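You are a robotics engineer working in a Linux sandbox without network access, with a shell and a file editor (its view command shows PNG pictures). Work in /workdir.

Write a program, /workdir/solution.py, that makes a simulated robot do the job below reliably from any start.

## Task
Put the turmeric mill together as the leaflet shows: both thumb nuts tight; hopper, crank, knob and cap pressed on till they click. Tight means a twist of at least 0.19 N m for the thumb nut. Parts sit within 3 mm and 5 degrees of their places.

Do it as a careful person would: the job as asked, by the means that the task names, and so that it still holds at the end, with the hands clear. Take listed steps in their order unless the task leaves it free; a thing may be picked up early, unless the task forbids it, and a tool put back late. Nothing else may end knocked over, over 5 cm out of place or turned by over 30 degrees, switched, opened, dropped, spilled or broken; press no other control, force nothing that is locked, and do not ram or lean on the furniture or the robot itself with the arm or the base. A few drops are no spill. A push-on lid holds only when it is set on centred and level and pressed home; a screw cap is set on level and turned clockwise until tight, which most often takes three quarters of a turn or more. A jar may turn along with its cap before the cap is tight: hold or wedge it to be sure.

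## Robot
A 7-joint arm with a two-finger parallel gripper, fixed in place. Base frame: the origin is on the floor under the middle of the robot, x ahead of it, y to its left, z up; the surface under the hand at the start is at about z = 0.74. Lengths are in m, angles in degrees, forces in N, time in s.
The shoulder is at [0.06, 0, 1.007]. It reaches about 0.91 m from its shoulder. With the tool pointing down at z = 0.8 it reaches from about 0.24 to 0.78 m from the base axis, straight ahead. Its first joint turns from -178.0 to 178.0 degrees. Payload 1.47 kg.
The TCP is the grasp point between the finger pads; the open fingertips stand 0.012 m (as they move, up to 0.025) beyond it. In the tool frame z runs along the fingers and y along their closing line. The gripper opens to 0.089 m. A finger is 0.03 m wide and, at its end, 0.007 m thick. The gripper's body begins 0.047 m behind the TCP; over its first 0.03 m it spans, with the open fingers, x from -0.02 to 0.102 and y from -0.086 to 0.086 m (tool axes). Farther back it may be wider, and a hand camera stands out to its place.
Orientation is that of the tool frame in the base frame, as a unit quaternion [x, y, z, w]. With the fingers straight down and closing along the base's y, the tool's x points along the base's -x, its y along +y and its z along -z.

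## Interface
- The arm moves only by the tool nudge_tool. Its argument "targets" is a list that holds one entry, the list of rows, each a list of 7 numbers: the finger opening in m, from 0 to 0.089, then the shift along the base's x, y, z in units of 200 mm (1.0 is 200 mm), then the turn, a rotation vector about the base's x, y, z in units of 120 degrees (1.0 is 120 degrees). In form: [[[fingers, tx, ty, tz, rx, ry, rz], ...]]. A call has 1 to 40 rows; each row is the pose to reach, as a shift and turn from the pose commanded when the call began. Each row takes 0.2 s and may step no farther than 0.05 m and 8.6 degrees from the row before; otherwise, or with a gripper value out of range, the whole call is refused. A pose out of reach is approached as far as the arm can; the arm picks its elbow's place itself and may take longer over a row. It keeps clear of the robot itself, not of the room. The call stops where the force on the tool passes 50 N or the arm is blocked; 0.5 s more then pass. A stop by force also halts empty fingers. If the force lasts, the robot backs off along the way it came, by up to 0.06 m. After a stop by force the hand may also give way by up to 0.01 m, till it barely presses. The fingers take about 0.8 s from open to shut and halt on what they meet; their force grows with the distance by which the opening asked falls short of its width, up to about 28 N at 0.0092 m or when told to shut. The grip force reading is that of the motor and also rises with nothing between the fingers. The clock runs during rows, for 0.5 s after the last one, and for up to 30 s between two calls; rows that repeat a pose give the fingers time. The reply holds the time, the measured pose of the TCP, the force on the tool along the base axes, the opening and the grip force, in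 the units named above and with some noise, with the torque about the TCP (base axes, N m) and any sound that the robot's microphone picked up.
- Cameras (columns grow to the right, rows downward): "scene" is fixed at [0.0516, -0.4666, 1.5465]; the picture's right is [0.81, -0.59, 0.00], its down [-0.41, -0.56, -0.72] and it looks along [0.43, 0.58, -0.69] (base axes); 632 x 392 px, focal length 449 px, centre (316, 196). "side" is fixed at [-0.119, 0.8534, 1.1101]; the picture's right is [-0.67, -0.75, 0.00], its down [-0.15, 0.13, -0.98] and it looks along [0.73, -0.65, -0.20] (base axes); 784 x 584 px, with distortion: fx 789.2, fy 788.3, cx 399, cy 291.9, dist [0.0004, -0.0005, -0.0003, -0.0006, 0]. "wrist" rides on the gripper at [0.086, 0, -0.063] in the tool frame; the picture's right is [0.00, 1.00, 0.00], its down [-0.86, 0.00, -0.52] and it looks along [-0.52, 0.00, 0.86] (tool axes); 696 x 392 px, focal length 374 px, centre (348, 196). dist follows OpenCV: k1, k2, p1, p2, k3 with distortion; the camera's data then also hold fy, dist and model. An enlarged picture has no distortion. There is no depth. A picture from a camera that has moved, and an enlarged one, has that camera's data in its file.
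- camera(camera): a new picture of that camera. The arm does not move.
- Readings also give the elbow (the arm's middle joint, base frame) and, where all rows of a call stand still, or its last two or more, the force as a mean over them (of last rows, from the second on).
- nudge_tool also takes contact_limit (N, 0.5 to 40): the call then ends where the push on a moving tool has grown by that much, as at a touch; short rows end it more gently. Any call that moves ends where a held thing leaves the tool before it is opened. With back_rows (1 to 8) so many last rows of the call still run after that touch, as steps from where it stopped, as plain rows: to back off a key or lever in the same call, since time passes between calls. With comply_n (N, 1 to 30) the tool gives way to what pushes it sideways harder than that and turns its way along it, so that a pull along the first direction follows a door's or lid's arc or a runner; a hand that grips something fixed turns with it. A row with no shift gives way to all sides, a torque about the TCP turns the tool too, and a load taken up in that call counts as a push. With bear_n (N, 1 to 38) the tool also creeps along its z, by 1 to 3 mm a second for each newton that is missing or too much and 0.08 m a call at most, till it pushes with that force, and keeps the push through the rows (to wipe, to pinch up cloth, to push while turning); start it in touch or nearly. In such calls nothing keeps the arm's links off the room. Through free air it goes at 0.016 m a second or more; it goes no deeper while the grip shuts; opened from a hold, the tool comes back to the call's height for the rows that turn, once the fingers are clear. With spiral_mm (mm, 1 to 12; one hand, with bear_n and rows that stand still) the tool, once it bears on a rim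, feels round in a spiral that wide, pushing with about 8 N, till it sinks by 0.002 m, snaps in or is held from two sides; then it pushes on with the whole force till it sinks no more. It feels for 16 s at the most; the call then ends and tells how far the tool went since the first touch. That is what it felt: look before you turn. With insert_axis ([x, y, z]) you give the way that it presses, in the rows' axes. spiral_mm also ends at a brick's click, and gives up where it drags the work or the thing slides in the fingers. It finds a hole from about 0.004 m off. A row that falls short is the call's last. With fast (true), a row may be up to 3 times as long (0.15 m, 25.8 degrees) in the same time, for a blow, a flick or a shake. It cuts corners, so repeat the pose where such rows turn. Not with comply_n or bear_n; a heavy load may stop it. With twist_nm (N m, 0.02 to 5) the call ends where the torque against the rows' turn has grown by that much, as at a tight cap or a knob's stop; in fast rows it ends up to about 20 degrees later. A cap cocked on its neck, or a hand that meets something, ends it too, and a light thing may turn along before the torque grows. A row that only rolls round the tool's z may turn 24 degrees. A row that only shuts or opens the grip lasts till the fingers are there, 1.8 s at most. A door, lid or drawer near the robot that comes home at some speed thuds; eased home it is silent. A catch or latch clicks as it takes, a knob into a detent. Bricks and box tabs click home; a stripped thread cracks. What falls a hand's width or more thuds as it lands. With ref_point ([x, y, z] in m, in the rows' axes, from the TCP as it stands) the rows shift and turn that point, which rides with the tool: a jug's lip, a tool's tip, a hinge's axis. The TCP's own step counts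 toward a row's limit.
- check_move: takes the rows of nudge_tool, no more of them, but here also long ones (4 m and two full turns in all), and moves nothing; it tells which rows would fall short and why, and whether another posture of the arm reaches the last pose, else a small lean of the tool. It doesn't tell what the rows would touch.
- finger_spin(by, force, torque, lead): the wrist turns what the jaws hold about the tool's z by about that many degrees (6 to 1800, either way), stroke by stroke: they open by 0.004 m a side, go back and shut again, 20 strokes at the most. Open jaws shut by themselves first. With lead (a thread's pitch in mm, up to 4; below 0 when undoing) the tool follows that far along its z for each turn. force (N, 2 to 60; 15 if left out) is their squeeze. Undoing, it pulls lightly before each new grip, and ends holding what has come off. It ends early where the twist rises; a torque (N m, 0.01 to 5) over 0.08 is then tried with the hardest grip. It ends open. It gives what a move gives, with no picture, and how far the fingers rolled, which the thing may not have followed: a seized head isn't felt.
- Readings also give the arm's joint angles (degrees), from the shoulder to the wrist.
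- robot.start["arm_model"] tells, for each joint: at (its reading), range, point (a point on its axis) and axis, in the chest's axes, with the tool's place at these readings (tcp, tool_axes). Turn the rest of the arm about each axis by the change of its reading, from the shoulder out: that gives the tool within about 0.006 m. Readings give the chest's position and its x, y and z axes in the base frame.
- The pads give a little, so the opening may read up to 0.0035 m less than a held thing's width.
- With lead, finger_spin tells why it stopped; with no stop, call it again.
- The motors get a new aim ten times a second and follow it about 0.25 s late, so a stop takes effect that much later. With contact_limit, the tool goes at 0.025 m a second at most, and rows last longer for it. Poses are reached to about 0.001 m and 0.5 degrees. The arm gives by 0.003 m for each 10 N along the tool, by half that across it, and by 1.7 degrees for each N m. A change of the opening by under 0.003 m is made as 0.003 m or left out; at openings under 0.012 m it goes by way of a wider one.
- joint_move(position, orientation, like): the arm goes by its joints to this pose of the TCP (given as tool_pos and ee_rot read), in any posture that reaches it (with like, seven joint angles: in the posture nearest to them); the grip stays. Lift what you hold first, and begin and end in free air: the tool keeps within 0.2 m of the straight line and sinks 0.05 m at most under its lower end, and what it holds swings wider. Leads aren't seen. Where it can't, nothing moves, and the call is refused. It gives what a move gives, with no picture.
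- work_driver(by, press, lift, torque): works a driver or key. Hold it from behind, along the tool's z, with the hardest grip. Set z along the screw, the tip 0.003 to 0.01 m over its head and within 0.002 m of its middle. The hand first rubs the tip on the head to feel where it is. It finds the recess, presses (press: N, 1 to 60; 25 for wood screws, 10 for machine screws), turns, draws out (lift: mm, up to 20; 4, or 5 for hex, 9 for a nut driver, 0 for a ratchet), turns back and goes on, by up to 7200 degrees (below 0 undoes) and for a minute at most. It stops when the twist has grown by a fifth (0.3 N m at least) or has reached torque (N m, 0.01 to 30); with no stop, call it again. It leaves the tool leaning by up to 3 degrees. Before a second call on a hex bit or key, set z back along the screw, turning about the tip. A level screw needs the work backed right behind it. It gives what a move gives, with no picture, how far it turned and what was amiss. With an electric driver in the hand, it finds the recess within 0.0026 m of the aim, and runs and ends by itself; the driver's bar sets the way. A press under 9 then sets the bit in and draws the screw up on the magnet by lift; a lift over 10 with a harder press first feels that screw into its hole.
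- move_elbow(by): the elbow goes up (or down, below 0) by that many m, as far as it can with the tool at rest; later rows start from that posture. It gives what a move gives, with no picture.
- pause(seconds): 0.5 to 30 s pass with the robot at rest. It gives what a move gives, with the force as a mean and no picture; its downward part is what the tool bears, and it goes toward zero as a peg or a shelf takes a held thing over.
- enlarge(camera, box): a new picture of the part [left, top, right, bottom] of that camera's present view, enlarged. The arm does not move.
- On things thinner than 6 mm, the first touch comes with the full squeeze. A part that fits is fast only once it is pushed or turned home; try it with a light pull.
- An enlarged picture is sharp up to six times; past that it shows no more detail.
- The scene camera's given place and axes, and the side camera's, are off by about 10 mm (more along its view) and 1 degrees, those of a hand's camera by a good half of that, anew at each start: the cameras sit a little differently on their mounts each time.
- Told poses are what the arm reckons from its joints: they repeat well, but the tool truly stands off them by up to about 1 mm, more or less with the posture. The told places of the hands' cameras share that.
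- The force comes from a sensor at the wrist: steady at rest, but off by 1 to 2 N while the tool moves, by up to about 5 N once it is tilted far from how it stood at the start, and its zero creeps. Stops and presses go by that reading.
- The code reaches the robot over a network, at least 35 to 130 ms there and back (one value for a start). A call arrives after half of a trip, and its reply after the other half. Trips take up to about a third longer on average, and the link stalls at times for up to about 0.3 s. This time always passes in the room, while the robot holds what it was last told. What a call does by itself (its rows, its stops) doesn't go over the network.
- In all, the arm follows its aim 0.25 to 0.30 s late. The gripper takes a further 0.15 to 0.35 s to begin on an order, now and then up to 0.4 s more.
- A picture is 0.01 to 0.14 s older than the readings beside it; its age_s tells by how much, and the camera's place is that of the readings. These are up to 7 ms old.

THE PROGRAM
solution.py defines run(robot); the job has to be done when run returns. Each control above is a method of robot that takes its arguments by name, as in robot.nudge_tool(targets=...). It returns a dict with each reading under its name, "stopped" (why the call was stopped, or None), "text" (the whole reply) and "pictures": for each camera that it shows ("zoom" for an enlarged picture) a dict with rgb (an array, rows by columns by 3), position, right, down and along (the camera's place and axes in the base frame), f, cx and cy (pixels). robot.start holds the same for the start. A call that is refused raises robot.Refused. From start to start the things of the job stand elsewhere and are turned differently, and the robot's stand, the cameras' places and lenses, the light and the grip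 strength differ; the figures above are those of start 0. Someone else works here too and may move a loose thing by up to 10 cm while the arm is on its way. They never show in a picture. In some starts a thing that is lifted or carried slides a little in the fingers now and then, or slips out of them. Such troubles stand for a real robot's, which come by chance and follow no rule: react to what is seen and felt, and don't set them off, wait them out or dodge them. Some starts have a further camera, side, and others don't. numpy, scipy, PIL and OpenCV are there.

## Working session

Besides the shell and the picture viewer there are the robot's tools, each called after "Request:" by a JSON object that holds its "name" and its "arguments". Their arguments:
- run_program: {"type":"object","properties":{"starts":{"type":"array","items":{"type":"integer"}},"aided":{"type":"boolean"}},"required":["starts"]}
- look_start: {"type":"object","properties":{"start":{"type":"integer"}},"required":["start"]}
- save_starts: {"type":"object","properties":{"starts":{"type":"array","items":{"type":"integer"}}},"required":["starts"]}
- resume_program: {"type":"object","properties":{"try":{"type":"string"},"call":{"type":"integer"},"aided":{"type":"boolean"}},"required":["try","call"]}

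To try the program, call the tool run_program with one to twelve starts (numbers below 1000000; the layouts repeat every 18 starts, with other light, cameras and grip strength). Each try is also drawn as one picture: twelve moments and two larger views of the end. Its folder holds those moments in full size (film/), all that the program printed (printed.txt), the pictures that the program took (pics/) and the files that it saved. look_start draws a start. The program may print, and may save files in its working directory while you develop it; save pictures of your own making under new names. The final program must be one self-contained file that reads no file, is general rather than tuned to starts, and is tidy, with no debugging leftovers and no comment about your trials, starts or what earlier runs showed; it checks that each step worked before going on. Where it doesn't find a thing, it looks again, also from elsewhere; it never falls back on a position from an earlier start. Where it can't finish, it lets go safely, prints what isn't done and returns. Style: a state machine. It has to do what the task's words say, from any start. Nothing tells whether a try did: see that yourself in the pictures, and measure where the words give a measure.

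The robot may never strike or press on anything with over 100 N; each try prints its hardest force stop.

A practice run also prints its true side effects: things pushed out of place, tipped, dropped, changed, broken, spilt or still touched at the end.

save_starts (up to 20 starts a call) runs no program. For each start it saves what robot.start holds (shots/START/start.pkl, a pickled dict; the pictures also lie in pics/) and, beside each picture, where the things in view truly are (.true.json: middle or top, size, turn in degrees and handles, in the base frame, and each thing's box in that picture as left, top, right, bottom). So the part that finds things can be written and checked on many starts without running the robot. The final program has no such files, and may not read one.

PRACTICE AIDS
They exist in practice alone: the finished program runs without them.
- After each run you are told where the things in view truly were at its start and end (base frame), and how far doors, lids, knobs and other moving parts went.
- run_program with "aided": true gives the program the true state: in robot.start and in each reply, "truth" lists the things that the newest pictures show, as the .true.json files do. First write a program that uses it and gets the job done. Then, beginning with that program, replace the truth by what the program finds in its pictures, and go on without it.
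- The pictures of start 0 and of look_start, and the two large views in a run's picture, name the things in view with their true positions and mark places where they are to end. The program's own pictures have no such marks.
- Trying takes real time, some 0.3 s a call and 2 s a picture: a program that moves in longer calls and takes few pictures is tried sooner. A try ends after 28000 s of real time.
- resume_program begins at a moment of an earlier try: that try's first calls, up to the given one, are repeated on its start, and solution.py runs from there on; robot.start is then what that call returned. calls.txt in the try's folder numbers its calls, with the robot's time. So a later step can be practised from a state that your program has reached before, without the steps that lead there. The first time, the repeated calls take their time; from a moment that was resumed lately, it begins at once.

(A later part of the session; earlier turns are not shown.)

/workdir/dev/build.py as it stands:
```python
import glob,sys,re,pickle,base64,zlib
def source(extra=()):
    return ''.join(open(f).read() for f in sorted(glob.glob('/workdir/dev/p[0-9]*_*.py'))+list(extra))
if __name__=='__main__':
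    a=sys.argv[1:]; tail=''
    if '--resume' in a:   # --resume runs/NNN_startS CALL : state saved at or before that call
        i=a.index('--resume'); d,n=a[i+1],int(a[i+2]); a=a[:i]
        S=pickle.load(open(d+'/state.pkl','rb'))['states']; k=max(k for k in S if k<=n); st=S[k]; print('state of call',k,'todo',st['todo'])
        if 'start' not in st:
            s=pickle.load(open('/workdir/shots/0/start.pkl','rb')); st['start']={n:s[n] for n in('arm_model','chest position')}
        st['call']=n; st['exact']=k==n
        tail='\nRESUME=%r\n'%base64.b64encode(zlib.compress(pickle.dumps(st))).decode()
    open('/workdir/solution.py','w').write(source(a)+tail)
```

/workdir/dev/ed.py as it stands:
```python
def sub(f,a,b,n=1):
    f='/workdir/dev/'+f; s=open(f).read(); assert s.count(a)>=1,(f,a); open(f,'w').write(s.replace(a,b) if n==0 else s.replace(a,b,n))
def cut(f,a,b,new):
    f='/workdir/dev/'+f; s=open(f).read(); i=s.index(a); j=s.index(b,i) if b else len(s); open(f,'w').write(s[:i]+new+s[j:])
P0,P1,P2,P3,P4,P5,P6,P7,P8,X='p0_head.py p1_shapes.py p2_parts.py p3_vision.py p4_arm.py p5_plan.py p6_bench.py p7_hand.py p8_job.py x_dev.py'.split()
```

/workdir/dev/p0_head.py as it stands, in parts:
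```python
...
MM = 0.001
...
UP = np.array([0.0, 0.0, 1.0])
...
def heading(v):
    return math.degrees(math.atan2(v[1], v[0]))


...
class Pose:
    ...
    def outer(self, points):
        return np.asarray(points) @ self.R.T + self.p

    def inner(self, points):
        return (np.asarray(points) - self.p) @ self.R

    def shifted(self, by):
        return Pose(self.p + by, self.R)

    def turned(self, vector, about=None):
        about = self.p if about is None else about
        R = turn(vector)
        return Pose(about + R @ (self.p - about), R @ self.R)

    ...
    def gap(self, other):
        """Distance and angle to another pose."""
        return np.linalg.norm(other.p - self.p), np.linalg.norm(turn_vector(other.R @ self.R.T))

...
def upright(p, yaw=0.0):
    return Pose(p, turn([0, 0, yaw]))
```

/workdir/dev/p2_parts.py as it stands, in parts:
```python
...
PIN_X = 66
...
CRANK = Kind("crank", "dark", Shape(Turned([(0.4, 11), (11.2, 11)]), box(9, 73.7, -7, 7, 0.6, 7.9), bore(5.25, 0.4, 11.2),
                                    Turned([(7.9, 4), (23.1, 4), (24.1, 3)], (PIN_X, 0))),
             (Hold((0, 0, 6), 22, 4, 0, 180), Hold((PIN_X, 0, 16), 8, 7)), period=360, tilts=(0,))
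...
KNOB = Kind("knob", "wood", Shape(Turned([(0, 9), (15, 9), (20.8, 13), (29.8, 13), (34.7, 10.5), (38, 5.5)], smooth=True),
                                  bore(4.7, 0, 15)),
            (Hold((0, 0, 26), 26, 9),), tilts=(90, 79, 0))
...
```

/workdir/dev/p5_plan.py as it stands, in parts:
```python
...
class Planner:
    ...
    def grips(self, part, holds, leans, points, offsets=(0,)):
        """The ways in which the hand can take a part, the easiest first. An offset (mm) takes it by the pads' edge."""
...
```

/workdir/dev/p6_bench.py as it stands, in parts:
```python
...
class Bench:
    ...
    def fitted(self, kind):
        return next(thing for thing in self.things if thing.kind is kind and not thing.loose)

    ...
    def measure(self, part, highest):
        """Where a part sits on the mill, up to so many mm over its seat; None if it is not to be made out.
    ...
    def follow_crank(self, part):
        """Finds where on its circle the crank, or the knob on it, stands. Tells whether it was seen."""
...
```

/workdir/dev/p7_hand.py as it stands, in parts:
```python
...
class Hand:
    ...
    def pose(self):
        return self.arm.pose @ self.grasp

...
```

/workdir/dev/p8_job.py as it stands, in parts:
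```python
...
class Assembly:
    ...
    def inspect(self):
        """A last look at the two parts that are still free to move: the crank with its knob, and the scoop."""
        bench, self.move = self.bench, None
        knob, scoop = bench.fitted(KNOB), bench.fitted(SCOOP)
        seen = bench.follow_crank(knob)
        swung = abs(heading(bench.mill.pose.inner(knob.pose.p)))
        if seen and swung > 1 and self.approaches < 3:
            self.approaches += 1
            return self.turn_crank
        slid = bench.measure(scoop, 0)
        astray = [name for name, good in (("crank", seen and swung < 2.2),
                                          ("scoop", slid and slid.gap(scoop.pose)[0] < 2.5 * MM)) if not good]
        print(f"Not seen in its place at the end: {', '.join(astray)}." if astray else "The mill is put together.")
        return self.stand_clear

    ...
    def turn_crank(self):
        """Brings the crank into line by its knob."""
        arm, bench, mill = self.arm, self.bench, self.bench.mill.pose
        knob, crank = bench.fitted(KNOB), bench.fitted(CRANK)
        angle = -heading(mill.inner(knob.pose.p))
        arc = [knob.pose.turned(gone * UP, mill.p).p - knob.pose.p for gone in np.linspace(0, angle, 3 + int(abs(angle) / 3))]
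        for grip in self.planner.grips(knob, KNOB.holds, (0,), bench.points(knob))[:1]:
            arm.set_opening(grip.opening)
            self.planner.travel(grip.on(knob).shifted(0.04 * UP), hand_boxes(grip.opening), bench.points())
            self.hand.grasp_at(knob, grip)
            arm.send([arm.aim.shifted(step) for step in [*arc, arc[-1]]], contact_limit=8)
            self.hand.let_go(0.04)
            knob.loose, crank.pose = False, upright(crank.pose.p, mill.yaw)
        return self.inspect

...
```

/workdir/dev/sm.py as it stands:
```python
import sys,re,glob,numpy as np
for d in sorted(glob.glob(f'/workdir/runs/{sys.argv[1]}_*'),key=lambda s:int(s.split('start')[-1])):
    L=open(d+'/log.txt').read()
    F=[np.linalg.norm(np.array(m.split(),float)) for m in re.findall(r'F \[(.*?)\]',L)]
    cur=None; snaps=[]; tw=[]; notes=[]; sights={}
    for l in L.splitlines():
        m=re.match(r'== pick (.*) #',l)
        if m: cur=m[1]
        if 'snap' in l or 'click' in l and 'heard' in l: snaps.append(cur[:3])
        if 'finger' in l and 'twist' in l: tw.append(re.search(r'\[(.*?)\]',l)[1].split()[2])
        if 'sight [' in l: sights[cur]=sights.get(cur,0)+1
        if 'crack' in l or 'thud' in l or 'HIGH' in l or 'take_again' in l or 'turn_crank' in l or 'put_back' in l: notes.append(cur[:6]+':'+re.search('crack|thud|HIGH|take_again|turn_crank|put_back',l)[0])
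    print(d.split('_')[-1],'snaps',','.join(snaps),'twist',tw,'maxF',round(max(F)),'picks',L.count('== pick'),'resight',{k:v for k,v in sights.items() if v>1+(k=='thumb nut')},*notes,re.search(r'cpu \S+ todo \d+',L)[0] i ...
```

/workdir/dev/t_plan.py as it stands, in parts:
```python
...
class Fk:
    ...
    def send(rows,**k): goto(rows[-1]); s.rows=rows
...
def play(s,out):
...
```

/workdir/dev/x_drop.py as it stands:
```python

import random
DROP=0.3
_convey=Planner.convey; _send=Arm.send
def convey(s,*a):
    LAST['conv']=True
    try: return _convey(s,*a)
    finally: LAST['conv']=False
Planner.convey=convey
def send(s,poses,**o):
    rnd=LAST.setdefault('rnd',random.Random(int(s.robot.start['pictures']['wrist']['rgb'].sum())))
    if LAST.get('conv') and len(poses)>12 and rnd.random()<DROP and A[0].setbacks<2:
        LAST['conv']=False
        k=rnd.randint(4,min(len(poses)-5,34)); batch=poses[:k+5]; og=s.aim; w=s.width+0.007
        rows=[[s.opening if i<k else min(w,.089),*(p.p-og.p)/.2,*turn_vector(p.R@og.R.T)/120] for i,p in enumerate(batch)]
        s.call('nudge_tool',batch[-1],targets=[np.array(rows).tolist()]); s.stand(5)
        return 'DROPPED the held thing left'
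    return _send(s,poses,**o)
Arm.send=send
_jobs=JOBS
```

Request:
{"name": "run_program", "arguments": {"starts": [0,15,16,17,21,22,26,28]}}

```text
start 0: the program ran to its end; ended at 1348 s after 676 calls; force stops 0; side effects: none; picture: runs/028_start0/film.png
truly, at the start (base frame, m): catch scoop middle [0.491, 0.313, 0.757], turned 116.0 degrees; six-sided ring burr middle [0.75, 0.221, 0.757], turned 54.0 degrees; mill spindle middle [0.64, 0.37, 0.808], turned -66.0 degrees; brass spacer middle [0.593, 0.512, 0.746], turned -42.0 degrees; cone burr middle [0.622, 0.242, 0.753], turned 93.0 degrees; feed auger middle [0.483, 0.004, 0.75], turned 173.0 degrees; bearing bridge middle [0.388, -0.062, 0.745], turned 84.0 degrees; flanged bush middle [0.431, -0.23, 0.749], turned 44.0 degrees; fineness ring middle [0.58, -0.215, 0.745], turned 170.0 degrees; brass hopper middle [0.799, 0.068, 0.762], turned 54.0 degrees; thumb nut middle [0.707, 0.135, 0.747], turned -96.0 degrees; thumb nut middle [0.569, -0.069, 0.747], turned 69.0 degrees; mill crank middle [0.496, 0.154, 0.752], turned -82.0 degrees; crank knob middle [0.553, 0.019, 0.753], turned -95.0 degrees; red spindle cap middle [0.714, -0.131, 0.747], turned 6.0 degrees
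truly, at the end (base frame, m): catch scoop middle [0.598, 0.125, 0.767], turned -90.0 degrees; six-sided ring burr middle [0.618, 0.125, 0.819], turned 91.0 degrees; mill spindle middle [0.618, 0.124, 0.861], turned -8.0 degrees; brass spacer middle [0.618, 0.125, 0.814], turned 5.0 degrees; cone burr middle [0.618, 0.125, 0.833], turned -58.0 degrees; feed auger middle [0.618, 0.125, 0.857], turned -103.0 degrees; bearing bridge middle [0.618, 0.124, 0.879], turned -90.0 degrees; flanged bush middle [0.618, 0.124, 0.884], turned 160.0 degrees; fineness ring middle [0.618, 0.124, 0.898], turned 24.0 degrees; brass hopper middle [0.618, 0.125, 0.842], turned 151.0 degrees; thumb nut middle [0.618, 0.075, 0.891], turned -72.0 degrees; thumb nut middle [0.618, 0.175, 0.891], turned 151.0 degrees; mill crank middle [0.618, 0.092, 0.916], turned -91.0 degrees; crank knob middle [0.618, 0.057, 0.931], turned 20.0 degrees; red spindle cap middle [0.618, 0.123, 0.924], turned 110.0 degrees
! 165 scoop the arm was stopped on its way (stopped in row 10: the held thing left
! 310 cone burr the arm was stopped on its way (stopped in row 27: the held thing left
! 409 hopper the hopper slipped out of the fingers
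! 488 hopper the arm was stopped on its way (stopped in row 6: the held thing left 
! 1091 fineness ring the arm was stopped on its way (stopped in row 27: the held thing left
The mill is put together.

start 15: the program ran to its end; ended at 1006 s after 487 calls; force stops 0; side effects: none; picture: runs/028_start15/film.png
truly, at the start (base frame, m): catch scoop middle [0.679, 0.02, 0.757], turned 29.0 degrees; six-sided ring burr middle [0.649, 0.367, 0.757], turned -83.0 degrees; mill spindle middle [0.667, 0.481, 0.808], turned -115.0 degrees; brass spacer middle [0.542, 0.453, 0.746], turned 65.0 degrees; cone burr middle [0.72, 0.384, 0.753], turned 72.0 degrees; feed auger middle [0.49, 0.243, 0.75], turned -5.0 degrees; bearing bridge middle [0.498, 0.032, 0.745], turned -168.0 degrees; flanged bush middle [0.549, 0.109, 0.749], turned -80.0 degrees; fineness ring middle [0.574, -0.103, 0.745], turned -115.0 degrees; brass hopper middle [0.775, 0.231, 0.762], turned 89.0 degrees; thumb nut middle [0.566, 0.197, 0.747], turned 81.0 degrees; thumb nut middle [0.516, -0.244, 0.747], turned -87.0 degrees; mill crank middle [0.395, 0.159, 0.752], turned 140.0 degrees; crank knob middle [0.701, -0.15, 0.753], turned -82.0 degrees; red spindle cap middle [0.493, -0.131, 0.747], turned -170.0 degrees
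truly, at the end (base frame, m): catch scoop middle [0.648, 0.175, 0.767], turned -90.0 degrees; six-sided ring burr middle [0.668, 0.175, 0.819], turned -30.0 degrees; mill spindle middle [0.668, 0.174, 0.861], turned -72.0 degrees; brass spacer middle [0.668, 0.175, 0.814], turned 127.0 degrees; cone burr middle [0.668, 0.175, 0.833], turned 136.0 degrees; feed auger middle [0.668, 0.175, 0.857], turned 59.0 degrees; bearing bridge middle [0.668, 0.175, 0.879], turned -90.0 degrees; flanged bush middle [0.668, 0.175, 0.884], turned -65.0 degrees; fineness ring middle [0.668, 0.174, 0.898], turned 22.0 degrees; brass hopper middle [0.668, 0.175, 0.842], turned 164.0 degrees; thumb nut middle [0.668, 0.125, 0.891], turned 103.0 degrees; thumb nut middle [0.668, 0.225, 0.891], turned 0.0 degrees; mill crank middle [0.668, 0.142, 0.916], turned -90.0 degrees; crank knob middle [0.668, 0.108, 0.931], turned 16.0 degrees; red spindle cap middle [0.668, 0.174, 0.924], turned -65.0 degrees
! 774 fineness ring the arm was stopped on its way (stopped in row 12: the held thing left
The mill is put together.

start 16: the program ran to its end; ended at 1080 s after 523 calls; force stops 0; side effects: none; picture: runs/028_start16/film.png
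truly, at the start (base frame, m): catch scoop middle [0.631, 0.24, 0.757], turned 22.0 degrees; six-sided ring burr middle [0.433, 0.081, 0.757], turned -32.0 degrees; mill spindle middle [0.74, 0.285, 0.808], turned -84.0 degrees; brass spacer middle [0.53, 0.308, 0.746], turned 39.0 degrees; cone burr middle [0.701, 0.089, 0.753], turned -105.0 degrees; feed auger middle [0.471, -0.01, 0.75], turned -122.0 degrees; bearing bridge middle [0.532, -0.246, 0.745], turned -53.0 degrees; flanged bush middle [0.494, -0.081, 0.749], turned -18.0 degrees; fineness ring middle [0.759, -0.245, 0.745], turned -171.0 degrees; brass hopper middle [0.741, 0.005, 0.762], turned 129.0 degrees; thumb nut middle [0.408, -0.239, 0.747], turned -66.0 degrees; thumb nut middle [0.811, -0.283, 0.747], turned -3.0 degrees; mill crank middle [0.724, -0.463, 0.752], turned 13.0 degrees; crank knob middle [0.631, -0.125, 0.753], turned -59.0 degrees; red spindle cap middle [0.72, -0.141, 0.747], turned -135.0 degrees
truly, at the end (base frame, m): catch scoop middle [0.598, 0.025, 0.767], turned -90.0 degrees; six-sided ring burr middle [0.618, 0.025, 0.819], turned 30.0 degrees; mill spindle middle [0.618, 0.024, 0.861], turned -25.0 degrees; brass spacer middle [0.618, 0.025, 0.814], turned 109.0 degrees; cone burr middle [0.618, 0.024, 0.833], turned -17.0 degrees; feed auger middle [0.618, 0.024, 0.857], turned 17.0 degrees; bearing bridge middle [0.619, 0.024, 0.879], turned 90.0 degrees; flanged bush middle [0.619, 0.023, 0.884], turned 90.0 degrees; fineness ring middle [0.618, 0.023, 0.898], turned -66.0 degrees; brass hopper middle [0.618, 0.025, 0.842], turned -139.0 degrees; thumb nut middle [0.618, 0.075, 0.891], turned 33.0 degrees; thumb nut middle [0.618, -0.025, 0.891], turned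 -97.0 degrees; mill crank middle [0.618, -0.009, 0.916], turned -91.0 degrees; crank knob middle [0.617, -0.044, 0.931], turned -177.0 degrees; red spindle cap middle [0.619, 0.022, 0.924], turned -31.0 degrees
The mill is put together.

start 17: the program ran to its end; ended at 1032 s after 492 calls; force stops 0; side effects: none; picture: runs/028_start17/film.png
truly, at the start (base frame, m): catch scoop middle [0.705, 0.108, 0.757], turned -77.0 degrees; six-sided ring burr middle [0.578, 0.162, 0.757], turned 31.0 degrees; mill spindle middle [0.548, 0.327, 0.808], turned -111.0 degrees; brass spacer middle [0.388, 0.167, 0.746], turned 10.0 degrees; cone burr middle [0.648, 0.206, 0.753], turned 137.0 degrees; feed auger middle [0.497, 0.059, 0.75], turned 131.0 degrees; bearing bridge middle [0.58, -0.251, 0.745], turned -10.0 degrees; flanged bush middle [0.646, -0.374, 0.749], turned 10.0 degrees; fineness ring middle [0.68, -0.158, 0.745], turned -106.0 degrees; brass hopper middle [0.799, -0.087, 0.762], turned -180.0 degrees; thumb nut middle [0.503, 0.142, 0.747], turned 86.0 degrees; thumb nut middle [0.552, -0.063, 0.747], turned 22.0 degrees; mill crank middle [0.771, 0.011, 0.752], turned 41.0 degrees; crank knob middle [0.457, -0.217, 0.753], turned 134.0 degrees; red spindle cap middle [0.605, -0.083, 0.747], turned 83.0 degrees; spindle holder middle [0.548, 0.327, 0.755], turned -111.0 degrees
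truly, at the end (base frame, m): catch scoop middle [0.598, 0.025, 0.767], turned -90.0 degrees; six-sided ring burr middle [0.618, 0.025, 0.819], turned 90.0 degrees; mill spindle middle [0.618, 0.024, 0.861], turned -52.0 degrees; brass spacer middle [0.618, 0.025, 0.814], turned 64.0 degrees; cone burr middle [0.618, 0.025, 0.833], turned -161.0 degrees; feed auger middle [0.618, 0.024, 0.857], turned -117.0 degrees; bearing bridge middle [0.618, 0.025, 0.879], turned 90.0 degrees; flanged bush middle [0.618, 0.024, 0.884], turned 135.0 degrees; fineness ring middle [0.618, 0.023, 0.898], turned 4.0 degrees; brass hopper middle [0.618, 0.025, 0.842], turned -90.0 degrees; thumb nut middle [0.618, -0.025, 0.891], turned -38.0 degrees; thumb nut middle [0.618, 0.075, 0.891], turned 91.0 degrees; mill crank middle [0.618, -0.009, 0.916], turned -91.0 degrees; crank knob middle [0.618, -0.044, 0.931], turned 61.0 degrees; red spindle cap middle [0.619, 0.023, 0.924], turned 52.0 degrees
! 284 auger the auger slipped out of the fingers
The mill is put together.

start 21: the program ran to its end; ended at 1062 s after 516 calls; force stops 0; side effects: none; picture: runs/028_start21/film.png
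truly, at the start (base frame, m): catch scoop middle [0.534, 0.09, 0.757], turned 178.0 degrees; six-sided ring burr middle [0.67, 0.091, 0.757], turned 92.0 degrees; mill spindle middle [0.561, 0.231, 0.808], turned -107.0 degrees; brass spacer middle [0.65, 0.327, 0.746], turned 138.0 degrees; cone burr middle [0.381, 0.024, 0.753], turned 98.0 degrees; feed auger middle [0.466, 0.325, 0.75], turned 126.0 degrees; bearing bridge middle [0.653, -0.267, 0.745], turned -127.0 degrees; flanged bush middle [0.452, -0.099, 0.749], turned 87.0 degrees; fineness ring middle [0.748, -0.295, 0.745], turned 40.0 degrees; brass hopper middle [0.747, -0.041, 0.762], turned 20.0 degrees; thumb nut middle [0.551, -0.357, 0.747], turned 150.0 degrees; thumb nut middle [0.566, -0.2, 0.747], turned -137.0 degrees; mill crank middle [0.837, -0.308, 0.752], turned 63.0 degrees; crank knob middle [0.52, -0.11, 0.753], turned 169.0 degrees; red spindle cap middle [0.804, -0.239, 0.747], turned -174.0 degrees; spindle holder middle [0.561, 0.231, 0.755], turned -107.0 degrees
truly, at the end (base frame, m): catch scoop middle [0.598, -0.025, 0.767], turned -90.0 degrees; six-sided ring burr middle [0.618, -0.025, 0.819], turned -30.0 degrees; mill spindle middle [0.618, -0.026, 0.861], turned 132.0 degrees; brass spacer middle [0.618, -0.025, 0.814], turned 38.0 degrees; cone burr middle [0.618, -0.025, 0.833], turned 13.0 degrees; feed auger middle [0.618, -0.026, 0.857], turned -13.0 degrees; bearing bridge middle [0.618, -0.026, 0.879], turned 90.0 degrees; flanged bush middle [0.618, -0.027, 0.884], turned 0.0 degrees; fineness ring middle [0.618, -0.027, 0.898], turned -34.0 degrees; brass hopper middle [0.618, -0.025, 0.842], turned -68.0 degrees; thumb nut middle [0.618, 0.025,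 0.891], turned -113.0 degrees; thumb nut middle [0.618, -0.075, 0.891], turned 129.0 degrees; mill crank middle [0.618, -0.059, 0.916], turned -91.0 degrees; crank knob middle [0.617, -0.094, 0.931], turned -23.0 degrees; red spindle cap middle [0.619, -0.028, 0.924], turned 109.0 degrees
The mill is put together.

start 22: the program ran to its end; ended at 1046 s after 507 calls; force stops 0; side effects: none; picture: runs/028_start22/film.png
truly, at the start (base frame, m): catch scoop middle [0.717, 0.229, 0.757], turned 151.0 degrees; six-sided ring burr middle [0.607, 0.204, 0.757], turned 146.0 degrees; mill spindle middle [0.667, 0.39, 0.808], turned -85.0 degrees; brass spacer middle [0.462, 0.244, 0.746], turned -83.0 degrees; cone burr middle [0.451, 0.297, 0.753], turned -2.0 degrees; feed auger middle [0.624, -0.041, 0.75], turned -71.0 degrees; bearing bridge middle [0.851, -0.293, 0.745], turned -47.0 degrees; flanged bush middle [0.459, -0.15, 0.749], turned 167.0 degrees; fineness ring middle [0.644, -0.128, 0.745], turned 57.0 degrees; brass hopper middle [0.393, 0.158, 0.762], turned -131.0 degrees; thumb nut middle [0.727, 0.111, 0.747], turned 177.0 degrees; thumb nut middle [0.639, -0.339, 0.747], turned -22.0 degrees; mill crank middle [0.503, -0.072, 0.752], turned -90.0 degrees; crank knob middle [0.564, -0.036, 0.753], turned -161.0 degrees; red spindle cap middle [0.618, -0.197, 0.747], turned -65.0 degrees
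truly, at the end (base frame, m): catch scoop middle [0.598, 0.075, 0.767], turned -90.0 degrees; six-sided ring burr middle [0.618, 0.075, 0.819], turned 150.0 degrees; mill spindle middle [0.618, 0.074, 0.861], turned -25.0 degrees; brass spacer middle [0.618, 0.075, 0.814], turned -72.0 degrees; cone burr middle [0.618, 0.075, 0.833], turned 70.0 degrees; feed auger middle [0.618, 0.074, 0.857], turned -40.0 degrees; bearing bridge middle [0.618, 0.074, 0.879], turned 90.0 degrees; flanged bush middle [0.618, 0.073, 0.884], turned -90.0 degrees; fineness ring middle [0.618, 0.073, 0.898], turned 155.0 degrees; brass hopper middle [0.618, 0.075, 0.842], turned -71.0 degrees; thumb nut middle [0.618, 0.125, 0.891], turned -138.0 degrees; thumb nut middle [0.618, 0.025, 0.891], turned 80.0 degrees; mill crank middle [0.618, 0.041, 0.916], turned -90.0 degrees; crank knob middle [0.618, 0.006, 0.93], turned -157.0 degrees; red spindle cap middle [0.618, 0.072, 0.924], turned 40.0 degrees
The mill is put together.

start 26: the program ran to its end; ended at 996 s after 454 calls; force stops 0; side effects: none; picture: runs/028_start26/film.png
truly, at the start (base frame, m): catch scoop middle [0.493, 0.454, 0.757], turned -28.0 degrees; six-sided ring burr middle [0.693, 0.475, 0.757], turned 171.0 degrees; mill spindle middle [0.527, 0.319, 0.808], turned -121.0 degrees; brass spacer middle [0.438, 0.327, 0.746], turned 101.0 degrees; cone burr middle [0.481, 0.136, 0.753], turned -134.0 degrees; feed auger middle [0.378, 0.206, 0.75], turned 58.0 degrees; bearing bridge middle [0.353, -0.281, 0.745], turned -133.0 degrees; flanged bush middle [0.525, -0.257, 0.749], turned -84.0 degrees; fineness ring middle [0.496, -0.01, 0.745], turned -175.0 degrees; brass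 hopper middle [0.698, -0.184, 0.762], turned -169.0 degrees; thumb nut middle [0.643, -0.072, 0.747], turned -172.0 degrees; thumb nut middle [0.705, 0.147, 0.747], turned 124.0 degrees; mill crank middle [0.457, 0.072, 0.752], turned 14.0 degrees; crank knob middle [0.376, -0.089, 0.753], turned 61.0 degrees; red spindle cap middle [0.517, -0.108, 0.747], turned -161.0 degrees; spindle holder middle [0.527, 0.319, 0.755], turned -121.0 degrees
truly, at the end (base frame, m): catch scoop middle [0.598, 0.075, 0.767], turned -90.0 degrees; six-sided ring burr middle [0.618, 0.075, 0.819], turned -150.0 degrees; mill spindle middle [0.618, 0.075, 0.861], turned -61.0 degrees; brass spacer middle [0.618, 0.075, 0.814], turned 169.0 degrees; cone burr middle [0.618, 0.075, 0.833], turned -71.0 degrees; feed auger middle [0.618, 0.075, 0.857], turned 108.0 degrees; bearing bridge middle [0.618, 0.075, 0.879], turned 90.0 degrees; flanged bush middle [0.618, 0.075, 0.884], turned 45.0 degrees; fineness ring middle [0.618, 0.074, 0.898], turned -59.0 degrees; brass hopper middle [0.618, 0.075, 0.842], turned -63.0 degrees; thumb nut middle [0.618, 0.125, 0.891], turned -102.0 degrees; thumb nut middle [0.618, 0.025, 0.891], turned 139.0 degrees; mill crank middle [0.618, 0.042, 0.916], turned -90.0 degrees; crank knob middle [0.618, 0.008, 0.931], turned -165.0 degrees; red spindle cap middle [0.618, 0.074, 0.924], turned -57.0 degrees
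The mill is put together.

start 28: the program ran to its end; ended at 1048 s after 491 calls; force stops 0; side effects: none; picture: runs/028_start28/film.png
truly, at the start (base frame, m): catch scoop middle [0.554, 0.329, 0.757], turned 78.0 degrees; six-sided ring burr middle [0.436, 0.009, 0.757], turned 116.0 degrees; mill spindle middle [0.589, 0.109, 0.808], turned -82.0 degrees; brass spacer middle [0.529, 0.179, 0.746], turned 2.0 degrees; cone burr middle [0.683, 0.124, 0.753], turned 117.0 degrees; feed auger middle [0.664, 0.202, 0.75], turned 67.0 degrees; bearing bridge middle [0.4, -0.41, 0.745], turned 103.0 degrees; flanged bush middle [0.71, -0.168, 0.749], turned -165.0 degrees; fineness ring middle [0.511, -0.263, 0.745], turned -166.0 degrees; brass hopper middle [0.64, -0.446, 0.762], turned -155.0 degrees; thumb nut middle [0.794, -0.27, 0.747], turned -30.0 degrees; thumb nut middle [0.796, -0.072, 0.747], turned -128.0 degrees; mill crank middle [0.415, -0.138, 0.752], turned 81.0 degrees; crank knob middle [0.561, -0.153, 0.753], turned -5.0 degrees; red spindle cap middle [0.728, 0.015, 0.747], turned 5.0 degrees; spindle holder middle [0.589, 0.109, 0.755], turned -82.0 degrees
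truly, at the end (base frame, m): catch scoop middle [0.598, -0.024, 0.767], turned -90.0 degrees; six-sided ring burr middle [0.618, -0.025, 0.819], turned 30.0 degrees; mill spindle middle [0.618, -0.025, 0.861], turned 172.0 degrees; brass spacer middle [0.618, -0.025, 0.814], turned -80.0 degrees; cone burr middle [0.618, -0.025, 0.833], turned 22.0 degrees; feed auger middle [0.618, -0.025, 0.857], turned -37.0 degrees; bearing bridge middle [0.618, -0.025, 0.879], turned 90.0 degrees; flanged bush middle [0.618, -0.025, 0.884], turned 121.0 degrees; fineness ring middle [0.618, -0.026, 0.898], turned 136.0 degrees; brass hopper middle [0.618, -0.025, 0.842], turned 161.0 degrees; thumb nut middle [0.618, -0.075, 0.891], turned -107.0 degrees; thumb nut middle [0.618, 0.025, 0.891], turned -45.0 degrees; mill crank middle [0.618, -0.058, 0.916], turned -90.0 degrees; crank knob middle [0.617, -0.092, 0.931], turned -75.0 degrees; red spindle cap middle [0.618, -0.026, 0.924], turned -116.0 degrees; spindle holder middle [0.589, 0.109, 0.755], turned -82.0 degrees
The mill is put together.
```

```bash
cd /workdir && python3 dev/sm.py 028; ls runs/028_start21 | grep -v '^s[0-9]' ; ls runs/028_start21/film runs/028_start21/pics | head -30; tail -12 runs/028_start21/log.txt; tail -12 runs/028_start16/log.txt
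```

```text
start0 snaps hop,cra,cap,kno twist ['143.2', '143.9'] maxF 26 picks 26 resight {'bridge': 2} cone b:thud thumb :HIGH finene:thud cpu 116.77 todo 0
start15 snaps hop,cra,cap,kno twist ['144.3', '145.6'] maxF 28 picks 18 resight {} cpu 65.87 todo 0
start16 snaps hop,cra,cap,kno twist ['145.', '143.4'] maxF 36 picks 21 resight {} knob:turn_crank cpu 71.34 todo 0
start17 snaps hop,cra,cap,kno twist ['144.3', '144.6'] maxF 25 picks 19 resight {} cpu 69.07 todo 0
start21 snaps hop,cra,cap,kno twist ['145.8', '146.'] maxF 35 picks 21 resight {} knob:turn_crank cpu 76.26 todo 0
start22 snaps hop,cra,cap,kno twist ['142.7', '143.9'] maxF 21 picks 19 resight {} scoop:HIGH knob:HIGH knob:turn_crank cpu 69.21 todo 0
start26 snaps hop,cra,cap,kno twist ['144.7', '144.3'] maxF 31 picks 17 resight {} cpu 57.82 todo 0
start28 snaps hop,cra,cap,kno twist ['144.8', '145.2'] maxF 25 picks 18 resight {'thumb nut': 3} cpu 57.76 todo 0
calls.txt
film
film.png
log.txt
pics
printed.txt
solution.py
state.pkl
runs/028_start21/film:
00_0s.png
01_22s.png
02_77s.png
03_101s.png
04_141s.png
05_176s.png
06_251s.png
07_315s.png
08_528s.png
09_750s.png
10_976s.png
11_1062s.png

runs/028_start21/pics:
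000_scene.json
000_scene.png
000_side.json
000_side.png
000_wrist.json
000_wrist.png
005_wrist.json
005_wrist.png
009_wrist.json
009_wrist.png
012_wrist.json
012_wrist.png
016_wrist.json
016_wrist.png
019_wrist.json
   #489 nudge_ t 1031.2 [ 68.1  -2.  209.8] F [0.7 0.  7.9] w 0.0  
   #490 nudge_ t 1032.3 [ 68.9  -2.3 209.1] F [ 1.  -1.6  9.2] w 0.0  {'heard': 'snap'}
  measure knob 1 [ 0.92 -0.85  0.  ] [ 0.4  0.2 -0. ] 0.85 s081
  inspect knob #495 t 1036.6
  follow knob True [ 69.07  -1.91 172.  ] 15.0 s082
  turn_crank  #498 t 1038.4
   #503 nudge_ 5 t 1046.4 [ 69.3  -1.5 189.9] F [0.3 0.1 0.2] w 42.4  
   #505 nudge_ 8 t 1049.4 [ 69.2  -1.  171.9] F [-0.1  0.4  0. ] w 25.6  
  inspect  #507 t 1052.1
  follow knob True [ 69.    -0.79 171.9 ] 14.96 s083
  measure scoop 1 [ 0.06 -0.21  0.  ] [-0.  -0.1 -0.1] 0.84 s084
END t 1062.1 cpu 76.26 todo 0
   #494 nudge_ t 1044.3 [ 67.9  -1.8 208.6] F [ 0.4 -1.8 13.4] w 0.0  {'heard': 'snap'}
  measure knob 1 [ 1.24 -1.42  0.  ] [ 0.3  0.1 -0. ] 0.87 s080
  measure knob 2 [ 1.25 -1.44  0.08] [ 0.5  0.1 -0. ] 0.89 s081
  inspect knob #502 t 1053.7
  follow knob True [ 69.    -1.88 172.  ] 102.0 s082
  turn_crank  #505 t 1055.7
   #510 nudge_ 5 t 1064.1 [ 68.9  -1.8 189.7] F [-0.6  0.   0.1] w 41.5  
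   #512 nudge_ 8 t 1066.9 [ 68.9  -0.6 171.8] F [-1.   0.3  0.4] w 26.0  
  inspect  #514 t 1069.7
  follow knob True [ 68.53  -0.65 171.8 ] 102.1 s083
  measure scoop 1 [-0.25 -0.07  0.  ] [ 0.  -0.2 -0.5] 0.73 s084
END t 1079.8 cpu 71.34 todo 0
```

```bash
cd /workdir && python3 - <<'E'
exec(open('/workdir/dev/ed.py').read())
cut(P8,"        seen = bench.follow_crank(knob)\n","        slid = bench.measure(scoop, 0)",'''        seen = bench.follow_crank(knob)
        astray = math.dist(bench.mill.pose.inner(knob.pose.p)[:2] / MM, (PIN_X, 0))
        if seen and astray > 1.7 and self.approaches < 3:
            self.approaches += 1
            return self.turn_crank
''')
cut(P8,"        astray = [name for name, good in","        return self.stand_clear",'''        amiss = [name for name, good in (("crank", seen and astray < 3),
                                         ("scoop", slid and slid.gap(scoop.pose)[0] < 2.5 * MM)) if not good]
        print(f"Not seen in its place at the end: {', '.join(amiss)}." if amiss else "The mill is put together.")
''')
cut(P8,'''        """Brings the crank into line by its knob."""''',"        for grip in self.planner.grips(knob",'''        """Brings the crank into line by its knob, and pushes the spindle upright within its play."""
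        arm, bench, mill = self.arm, self.bench, self.bench.mill.pose
        knob, crank = bench.fitted(KNOB), bench.fitted(CRANK)
        angle = -heading(mill.inner(knob.pose.p))
        arc = [knob.pose.turned(gone * UP, mill.p).p for gone in np.linspace(0, angle, 3 + int(abs(angle) / 3))]
        arc += list(np.linspace(arc[-1], mill.outer([(PIN_X - 1) * MM, 0, mill.inner(knob.pose.p)[2]]), 3))
''')
sub(P8,"arm.send([arm.aim.shifted(step) for step in [*arc, arc[-1]]], contact_limit=8)","arm.send([arm.aim.shifted(point - arc[0]) for point in [*arc, arc[-1]]], contact_limit=8)")
E
python3 dev/build.py dev/x_dev.py --resume runs/028_start21 495; sed -n 490,500p runs/028_start21/calls.txt | cut -c1-150
```

```text
state of call 495 todo 0
490 1032.3 s nudge_tool
491 1033.3 s nudge_tool
492 1034.5 s nudge_tool
493 1035.6 s joint_move
494 1036.6 s nudge_tool
495 1036.6 s enlarge
496 1037.5 s joint_move
497 1038.4 s nudge_tool
498 1038.6 s enlarge
499 1040.5 s nudge_tool
500 1042.6 s joint_move
```

Request:
{"name": "resume_program", "arguments": {"try": "028_start21", "call": 495}}

```text
start 21: the program ran to its end; ended at 1099 s after 48 calls; force stops 0; side effects: none; picture: runs/029_start21/film.png
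truly, at the start (base frame, m): catch scoop middle [0.534, 0.09, 0.757], turned 178.0 degrees; six-sided ring burr middle [0.67, 0.091, 0.757], turned 92.0 degrees; mill spindle middle [0.561, 0.231, 0.808], turned -107.0 degrees; brass spacer middle [0.65, 0.327, 0.746], turned 138.0 degrees; cone burr middle [0.381, 0.024, 0.753], turned 98.0 degrees; feed auger middle [0.466, 0.325, 0.75], turned 126.0 degrees; bearing bridge middle [0.653, -0.267, 0.745], turned -127.0 degrees; flanged bush middle [0.452, -0.099, 0.749], turned 87.0 degrees; fineness ring middle [0.748, -0.295, 0.745], turned 40.0 degrees; brass hopper middle [0.747, -0.041, 0.762], turned 20.0 degrees; thumb nut middle [0.551, -0.357, 0.747], turned 150.0 degrees; thumb nut middle [0.566, -0.2, 0.747], turned -137.0 degrees; mill crank middle [0.837, -0.308, 0.752], turned 63.0 degrees; crank knob middle [0.52, -0.11, 0.753], turned 169.0 degrees; red spindle cap middle [0.804, -0.239, 0.747], turned -174.0 degrees; spindle holder middle [0.561, 0.231, 0.755], turned -107.0 degrees
truly, at the end (base frame, m): catch scoop middle [0.598, -0.025, 0.767], turned -90.0 degrees; six-sided ring burr middle [0.618, -0.025, 0.819], turned -30.0 degrees; mill spindle middle [0.618, -0.025, 0.861], turned 132.0 degrees; brass spacer middle [0.618, -0.025, 0.814], turned 38.0 degrees; cone burr middle [0.618, -0.025, 0.833], turned 13.0 degrees; feed auger middle [0.618, -0.025, 0.857], turned -13.0 degrees; bearing bridge middle [0.618, -0.026, 0.879], turned 90.0 degrees; flanged bush middle [0.619, -0.025, 0.884], turned 1.0 degrees; fineness ring middle [0.619, -0.025, 0.898], turned -33.0 degrees; brass hopper middle [0.618, -0.025, 0.842], turned -68.0 degrees; thumb nut middle [0.618, 0.025,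 0.891], turned -113.0 degrees; thumb nut middle [0.618, -0.075, 0.891], turned 129.0 degrees; mill crank middle [0.618, -0.057, 0.916], turned -91.0 degrees; crank knob middle [0.618, -0.092, 0.931], turned -23.0 degrees; red spindle cap middle [0.619, -0.026, 0.924], turned 109.0 degrees
The mill is put together.
```

```bash
cd /workdir && cat runs/029_start21/log.txt | cut -c1-180
```

```text
  inspect  #496 t 1036.6
  follow knob True [ 69.02  -1.76 172.  ] 15.0 s001
  turn_crank  #499 t 1038.5
   #504 nudge_ 5 t 1046.5 [ 69.2  -1.5 190. ] F [0.1 0.2 0.2] w 42.4  
   #506 nudge_ 8 t 1050.0 [ 66.8  -0.4 172.9] F [-0.5 -2.2  1.5] w 25.6  
  inspect  #508 t 1052.8
  follow knob True [ 68.15  -0.87 172.9 ] 15.08 s002
  turn_crank  #512 t 1056.6
   #517 nudge_ 5 t 1064.6 [ 68.   -0.6 191.2] F [ 0.3 -0.1  0.3] w 42.4  
   #519 nudge_ 8 t 1068.2 [ 66.8   0.  173.4] F [-0.4 -2.2  1.5] w 25.6  
  inspect  #521 t 1070.9
  follow knob True [ 67.71  -0.18 173.4 ] 15.19 s003
  turn_crank  #525 t 1075.1
   #530 nudge_ 5 t 1083.0 [ 67.4  -0.  191.6] F [ 0.3  0.2 -0.1] w 42.4  
   #532 nudge_ 8 t 1086.5 [ 66.5  -0.2 174.1] F [-0.2 -2.5  1.7] w 25.6  
  inspect  #534 t 1089.3
  follow knob True [ 68.92  -0.47 174.11] 14.96 s004
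  measure scoop 1 [-0.05 -0.33  0.  ] [ 0.   0.1 -0. ] 0.87 s005
END t 1099.2 cpu 1.73 todo 0
```

```bash
cd /workdir && python3 - <<'E'
exec(open('/workdir/dev/ed.py').read())
sub(P8,"knob.loose, crank.pose = False, upright(crank.pose.p, mill.yaw)","knob.loose, knob.pose, crank.pose = False, upright(arc[-1]), upright(crank.pose.p, mill.yaw)")
sub(P8,"astray > 1.7 and","astray > 1.8 and")
E
python3 dev/build.py dev/x_dev.py --resume runs/028_start16 502
```

```text
state of call 502 todo 0
```

Request:
{"name": "resume_program", "arguments": {"try": "028_start16", "call": 502}}

```text
start 16: the program ran to its end; ended at 1117 s after 48 calls; force stops 0; side effects: none; picture: runs/030_start16/film.png
truly, at the start (base frame, m): catch scoop middle [0.631, 0.24, 0.757], turned 22.0 degrees; six-sided ring burr middle [0.433, 0.081, 0.757], turned -32.0 degrees; mill spindle middle [0.74, 0.285, 0.808], turned -84.0 degrees; brass spacer middle [0.53, 0.308, 0.746], turned 39.0 degrees; cone burr middle [0.701, 0.089, 0.753], turned -105.0 degrees; feed auger middle [0.471, -0.01, 0.75], turned -122.0 degrees; bearing bridge middle [0.532, -0.246, 0.745], turned -53.0 degrees; flanged bush middle [0.494, -0.081, 0.749], turned -18.0 degrees; fineness ring middle [0.759, -0.245, 0.745], turned -171.0 degrees; brass hopper middle [0.741, 0.005, 0.762], turned 129.0 degrees; thumb nut middle [0.408, -0.239, 0.747], turned -66.0 degrees; thumb nut middle [0.811, -0.283, 0.747], turned -3.0 degrees; mill crank middle [0.724, -0.463, 0.752], turned 13.0 degrees; crank knob middle [0.631, -0.125, 0.753], turned -59.0 degrees; red spindle cap middle [0.72, -0.141, 0.747], turned -135.0 degrees
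truly, at the end (base frame, m): catch scoop middle [0.598, 0.025, 0.767], turned -90.0 degrees; six-sided ring burr middle [0.618, 0.025, 0.819], turned 30.0 degrees; mill spindle middle [0.618, 0.024, 0.861], turned -25.0 degrees; brass spacer middle [0.618, 0.025, 0.814], turned 109.0 degrees; cone burr middle [0.618, 0.025, 0.833], turned -17.0 degrees; feed auger middle [0.618, 0.025, 0.857], turned 17.0 degrees; bearing bridge middle [0.619, 0.024, 0.879], turned 90.0 degrees; flanged bush middle [0.619, 0.024, 0.884], turned 90.0 degrees; fineness ring middle [0.619, 0.024, 0.898], turned -65.0 degrees; brass hopper middle [0.618, 0.025, 0.842], turned -139.0 degrees; thumb nut middle [0.618, 0.075, 0.891], turned 33.0 degrees; thumb nut middle [0.618, -0.025, 0.891], turned -97.0 degrees; mill crank middle [0.618, -0.008, 0.916], turned -91.0 degrees; crank knob middle [0.618, -0.042, 0.931], turned -177.0 degrees; red spindle cap middle [0.619, 0.024, 0.924], turned -31.0 degrees
The mill is put together.
```

```bash
cd /workdir && cat runs/030_start16/log.txt | cut -c1-180
```

```text
  inspect  #503 t 1053.7
  follow knob True [ 68.93  -1.64 172.  ] 105.0 s001
  turn_crank  #506 t 1055.6
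   #511 nudge_ 5 t 1063.9 [ 68.8  -1.6 189.8] F [-0.7  0.2  0.2] w 41.5  
   #513 nudge_ 8 t 1067.3 [ 66.6  -0.2 173.1] F [-1.  -2.8  2.2] w 26.0  
  inspect  #515 t 1069.9
  follow knob True [ 68.04  -0.61 172.  ] 90.21 s002
  turn_crank  #519 t 1074.0
   #524 nudge_ 5 t 1081.9 [ 67.9  -0.7 189.8] F [-0.6  0.   0.3] w 42.5  
   #526 nudge_ 8 t 1085.5 [ 66.4  -0.3 172.6] F [-0.9 -3.   1.2] w 26.0  
  inspect  #528 t 1088.4
  follow knob True [ 68.15  -0.17 172.  ] 87.21 s003
  turn_crank  #532 t 1092.7
   #537 nudge_ 5 t 1100.5 [ 68.1  -0.2 190. ] F [-0.3  0.   0.4] w 42.5  
   #539 nudge_ 8 t 1104.0 [ 66.7   0.2 172.9] F [-0.7 -2.9  2.4] w 25.7  
  inspect  #541 t 1106.8
  follow knob True [ 67.    -0.48 172.  ] 90.21 s004
  measure scoop 1 [-0.17 -0.06  0.  ] [ 0.  -0.1 -0.4] 0.75 s005
END t 1116.7 cpu 1.62 todo 0
```

```bash
cd /workdir && grep -h 'follow knob' runs/028_*/log.txt | cut -c1-80; python3 - <<'E'
exec(open('/workdir/dev/ed.py').read())
sub(P8,"astray > 1.8 and","astray > (2.4 if self.approaches else 1.6) and")
E
python3 dev/build.py dev/x_dev.py dev/x_drop.py
```

```text
  follow knob True [ 67.85  -0.73 172.  ] 267.0 s103
  follow knob True [ 67.52  -0.42 172.  ] -72.0 s076
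  follow knob True [ 69.    -1.88 172.  ] 102.0 s082
  follow knob True [ 68.53  -0.65 171.8 ] 102.1 s083
  follow knob True [ 68.03  -0.67 172.  ] -33.0 s078
  follow knob True [ 69.07  -1.91 172.  ] 15.0 s082
  follow knob True [ 69.    -0.79 171.9 ] 14.96 s083
  follow knob True [ 69.33   1.74 172.  ] 135.0 s078
  follow knob True [ 68.84   0.27 172.  ] 137.75 s079
  follow knob True [ 67.37  -0.45 172.  ] 105.0 s073
  follow knob True [ 67.29  -0.35 172.  ] 192.0 s077
```

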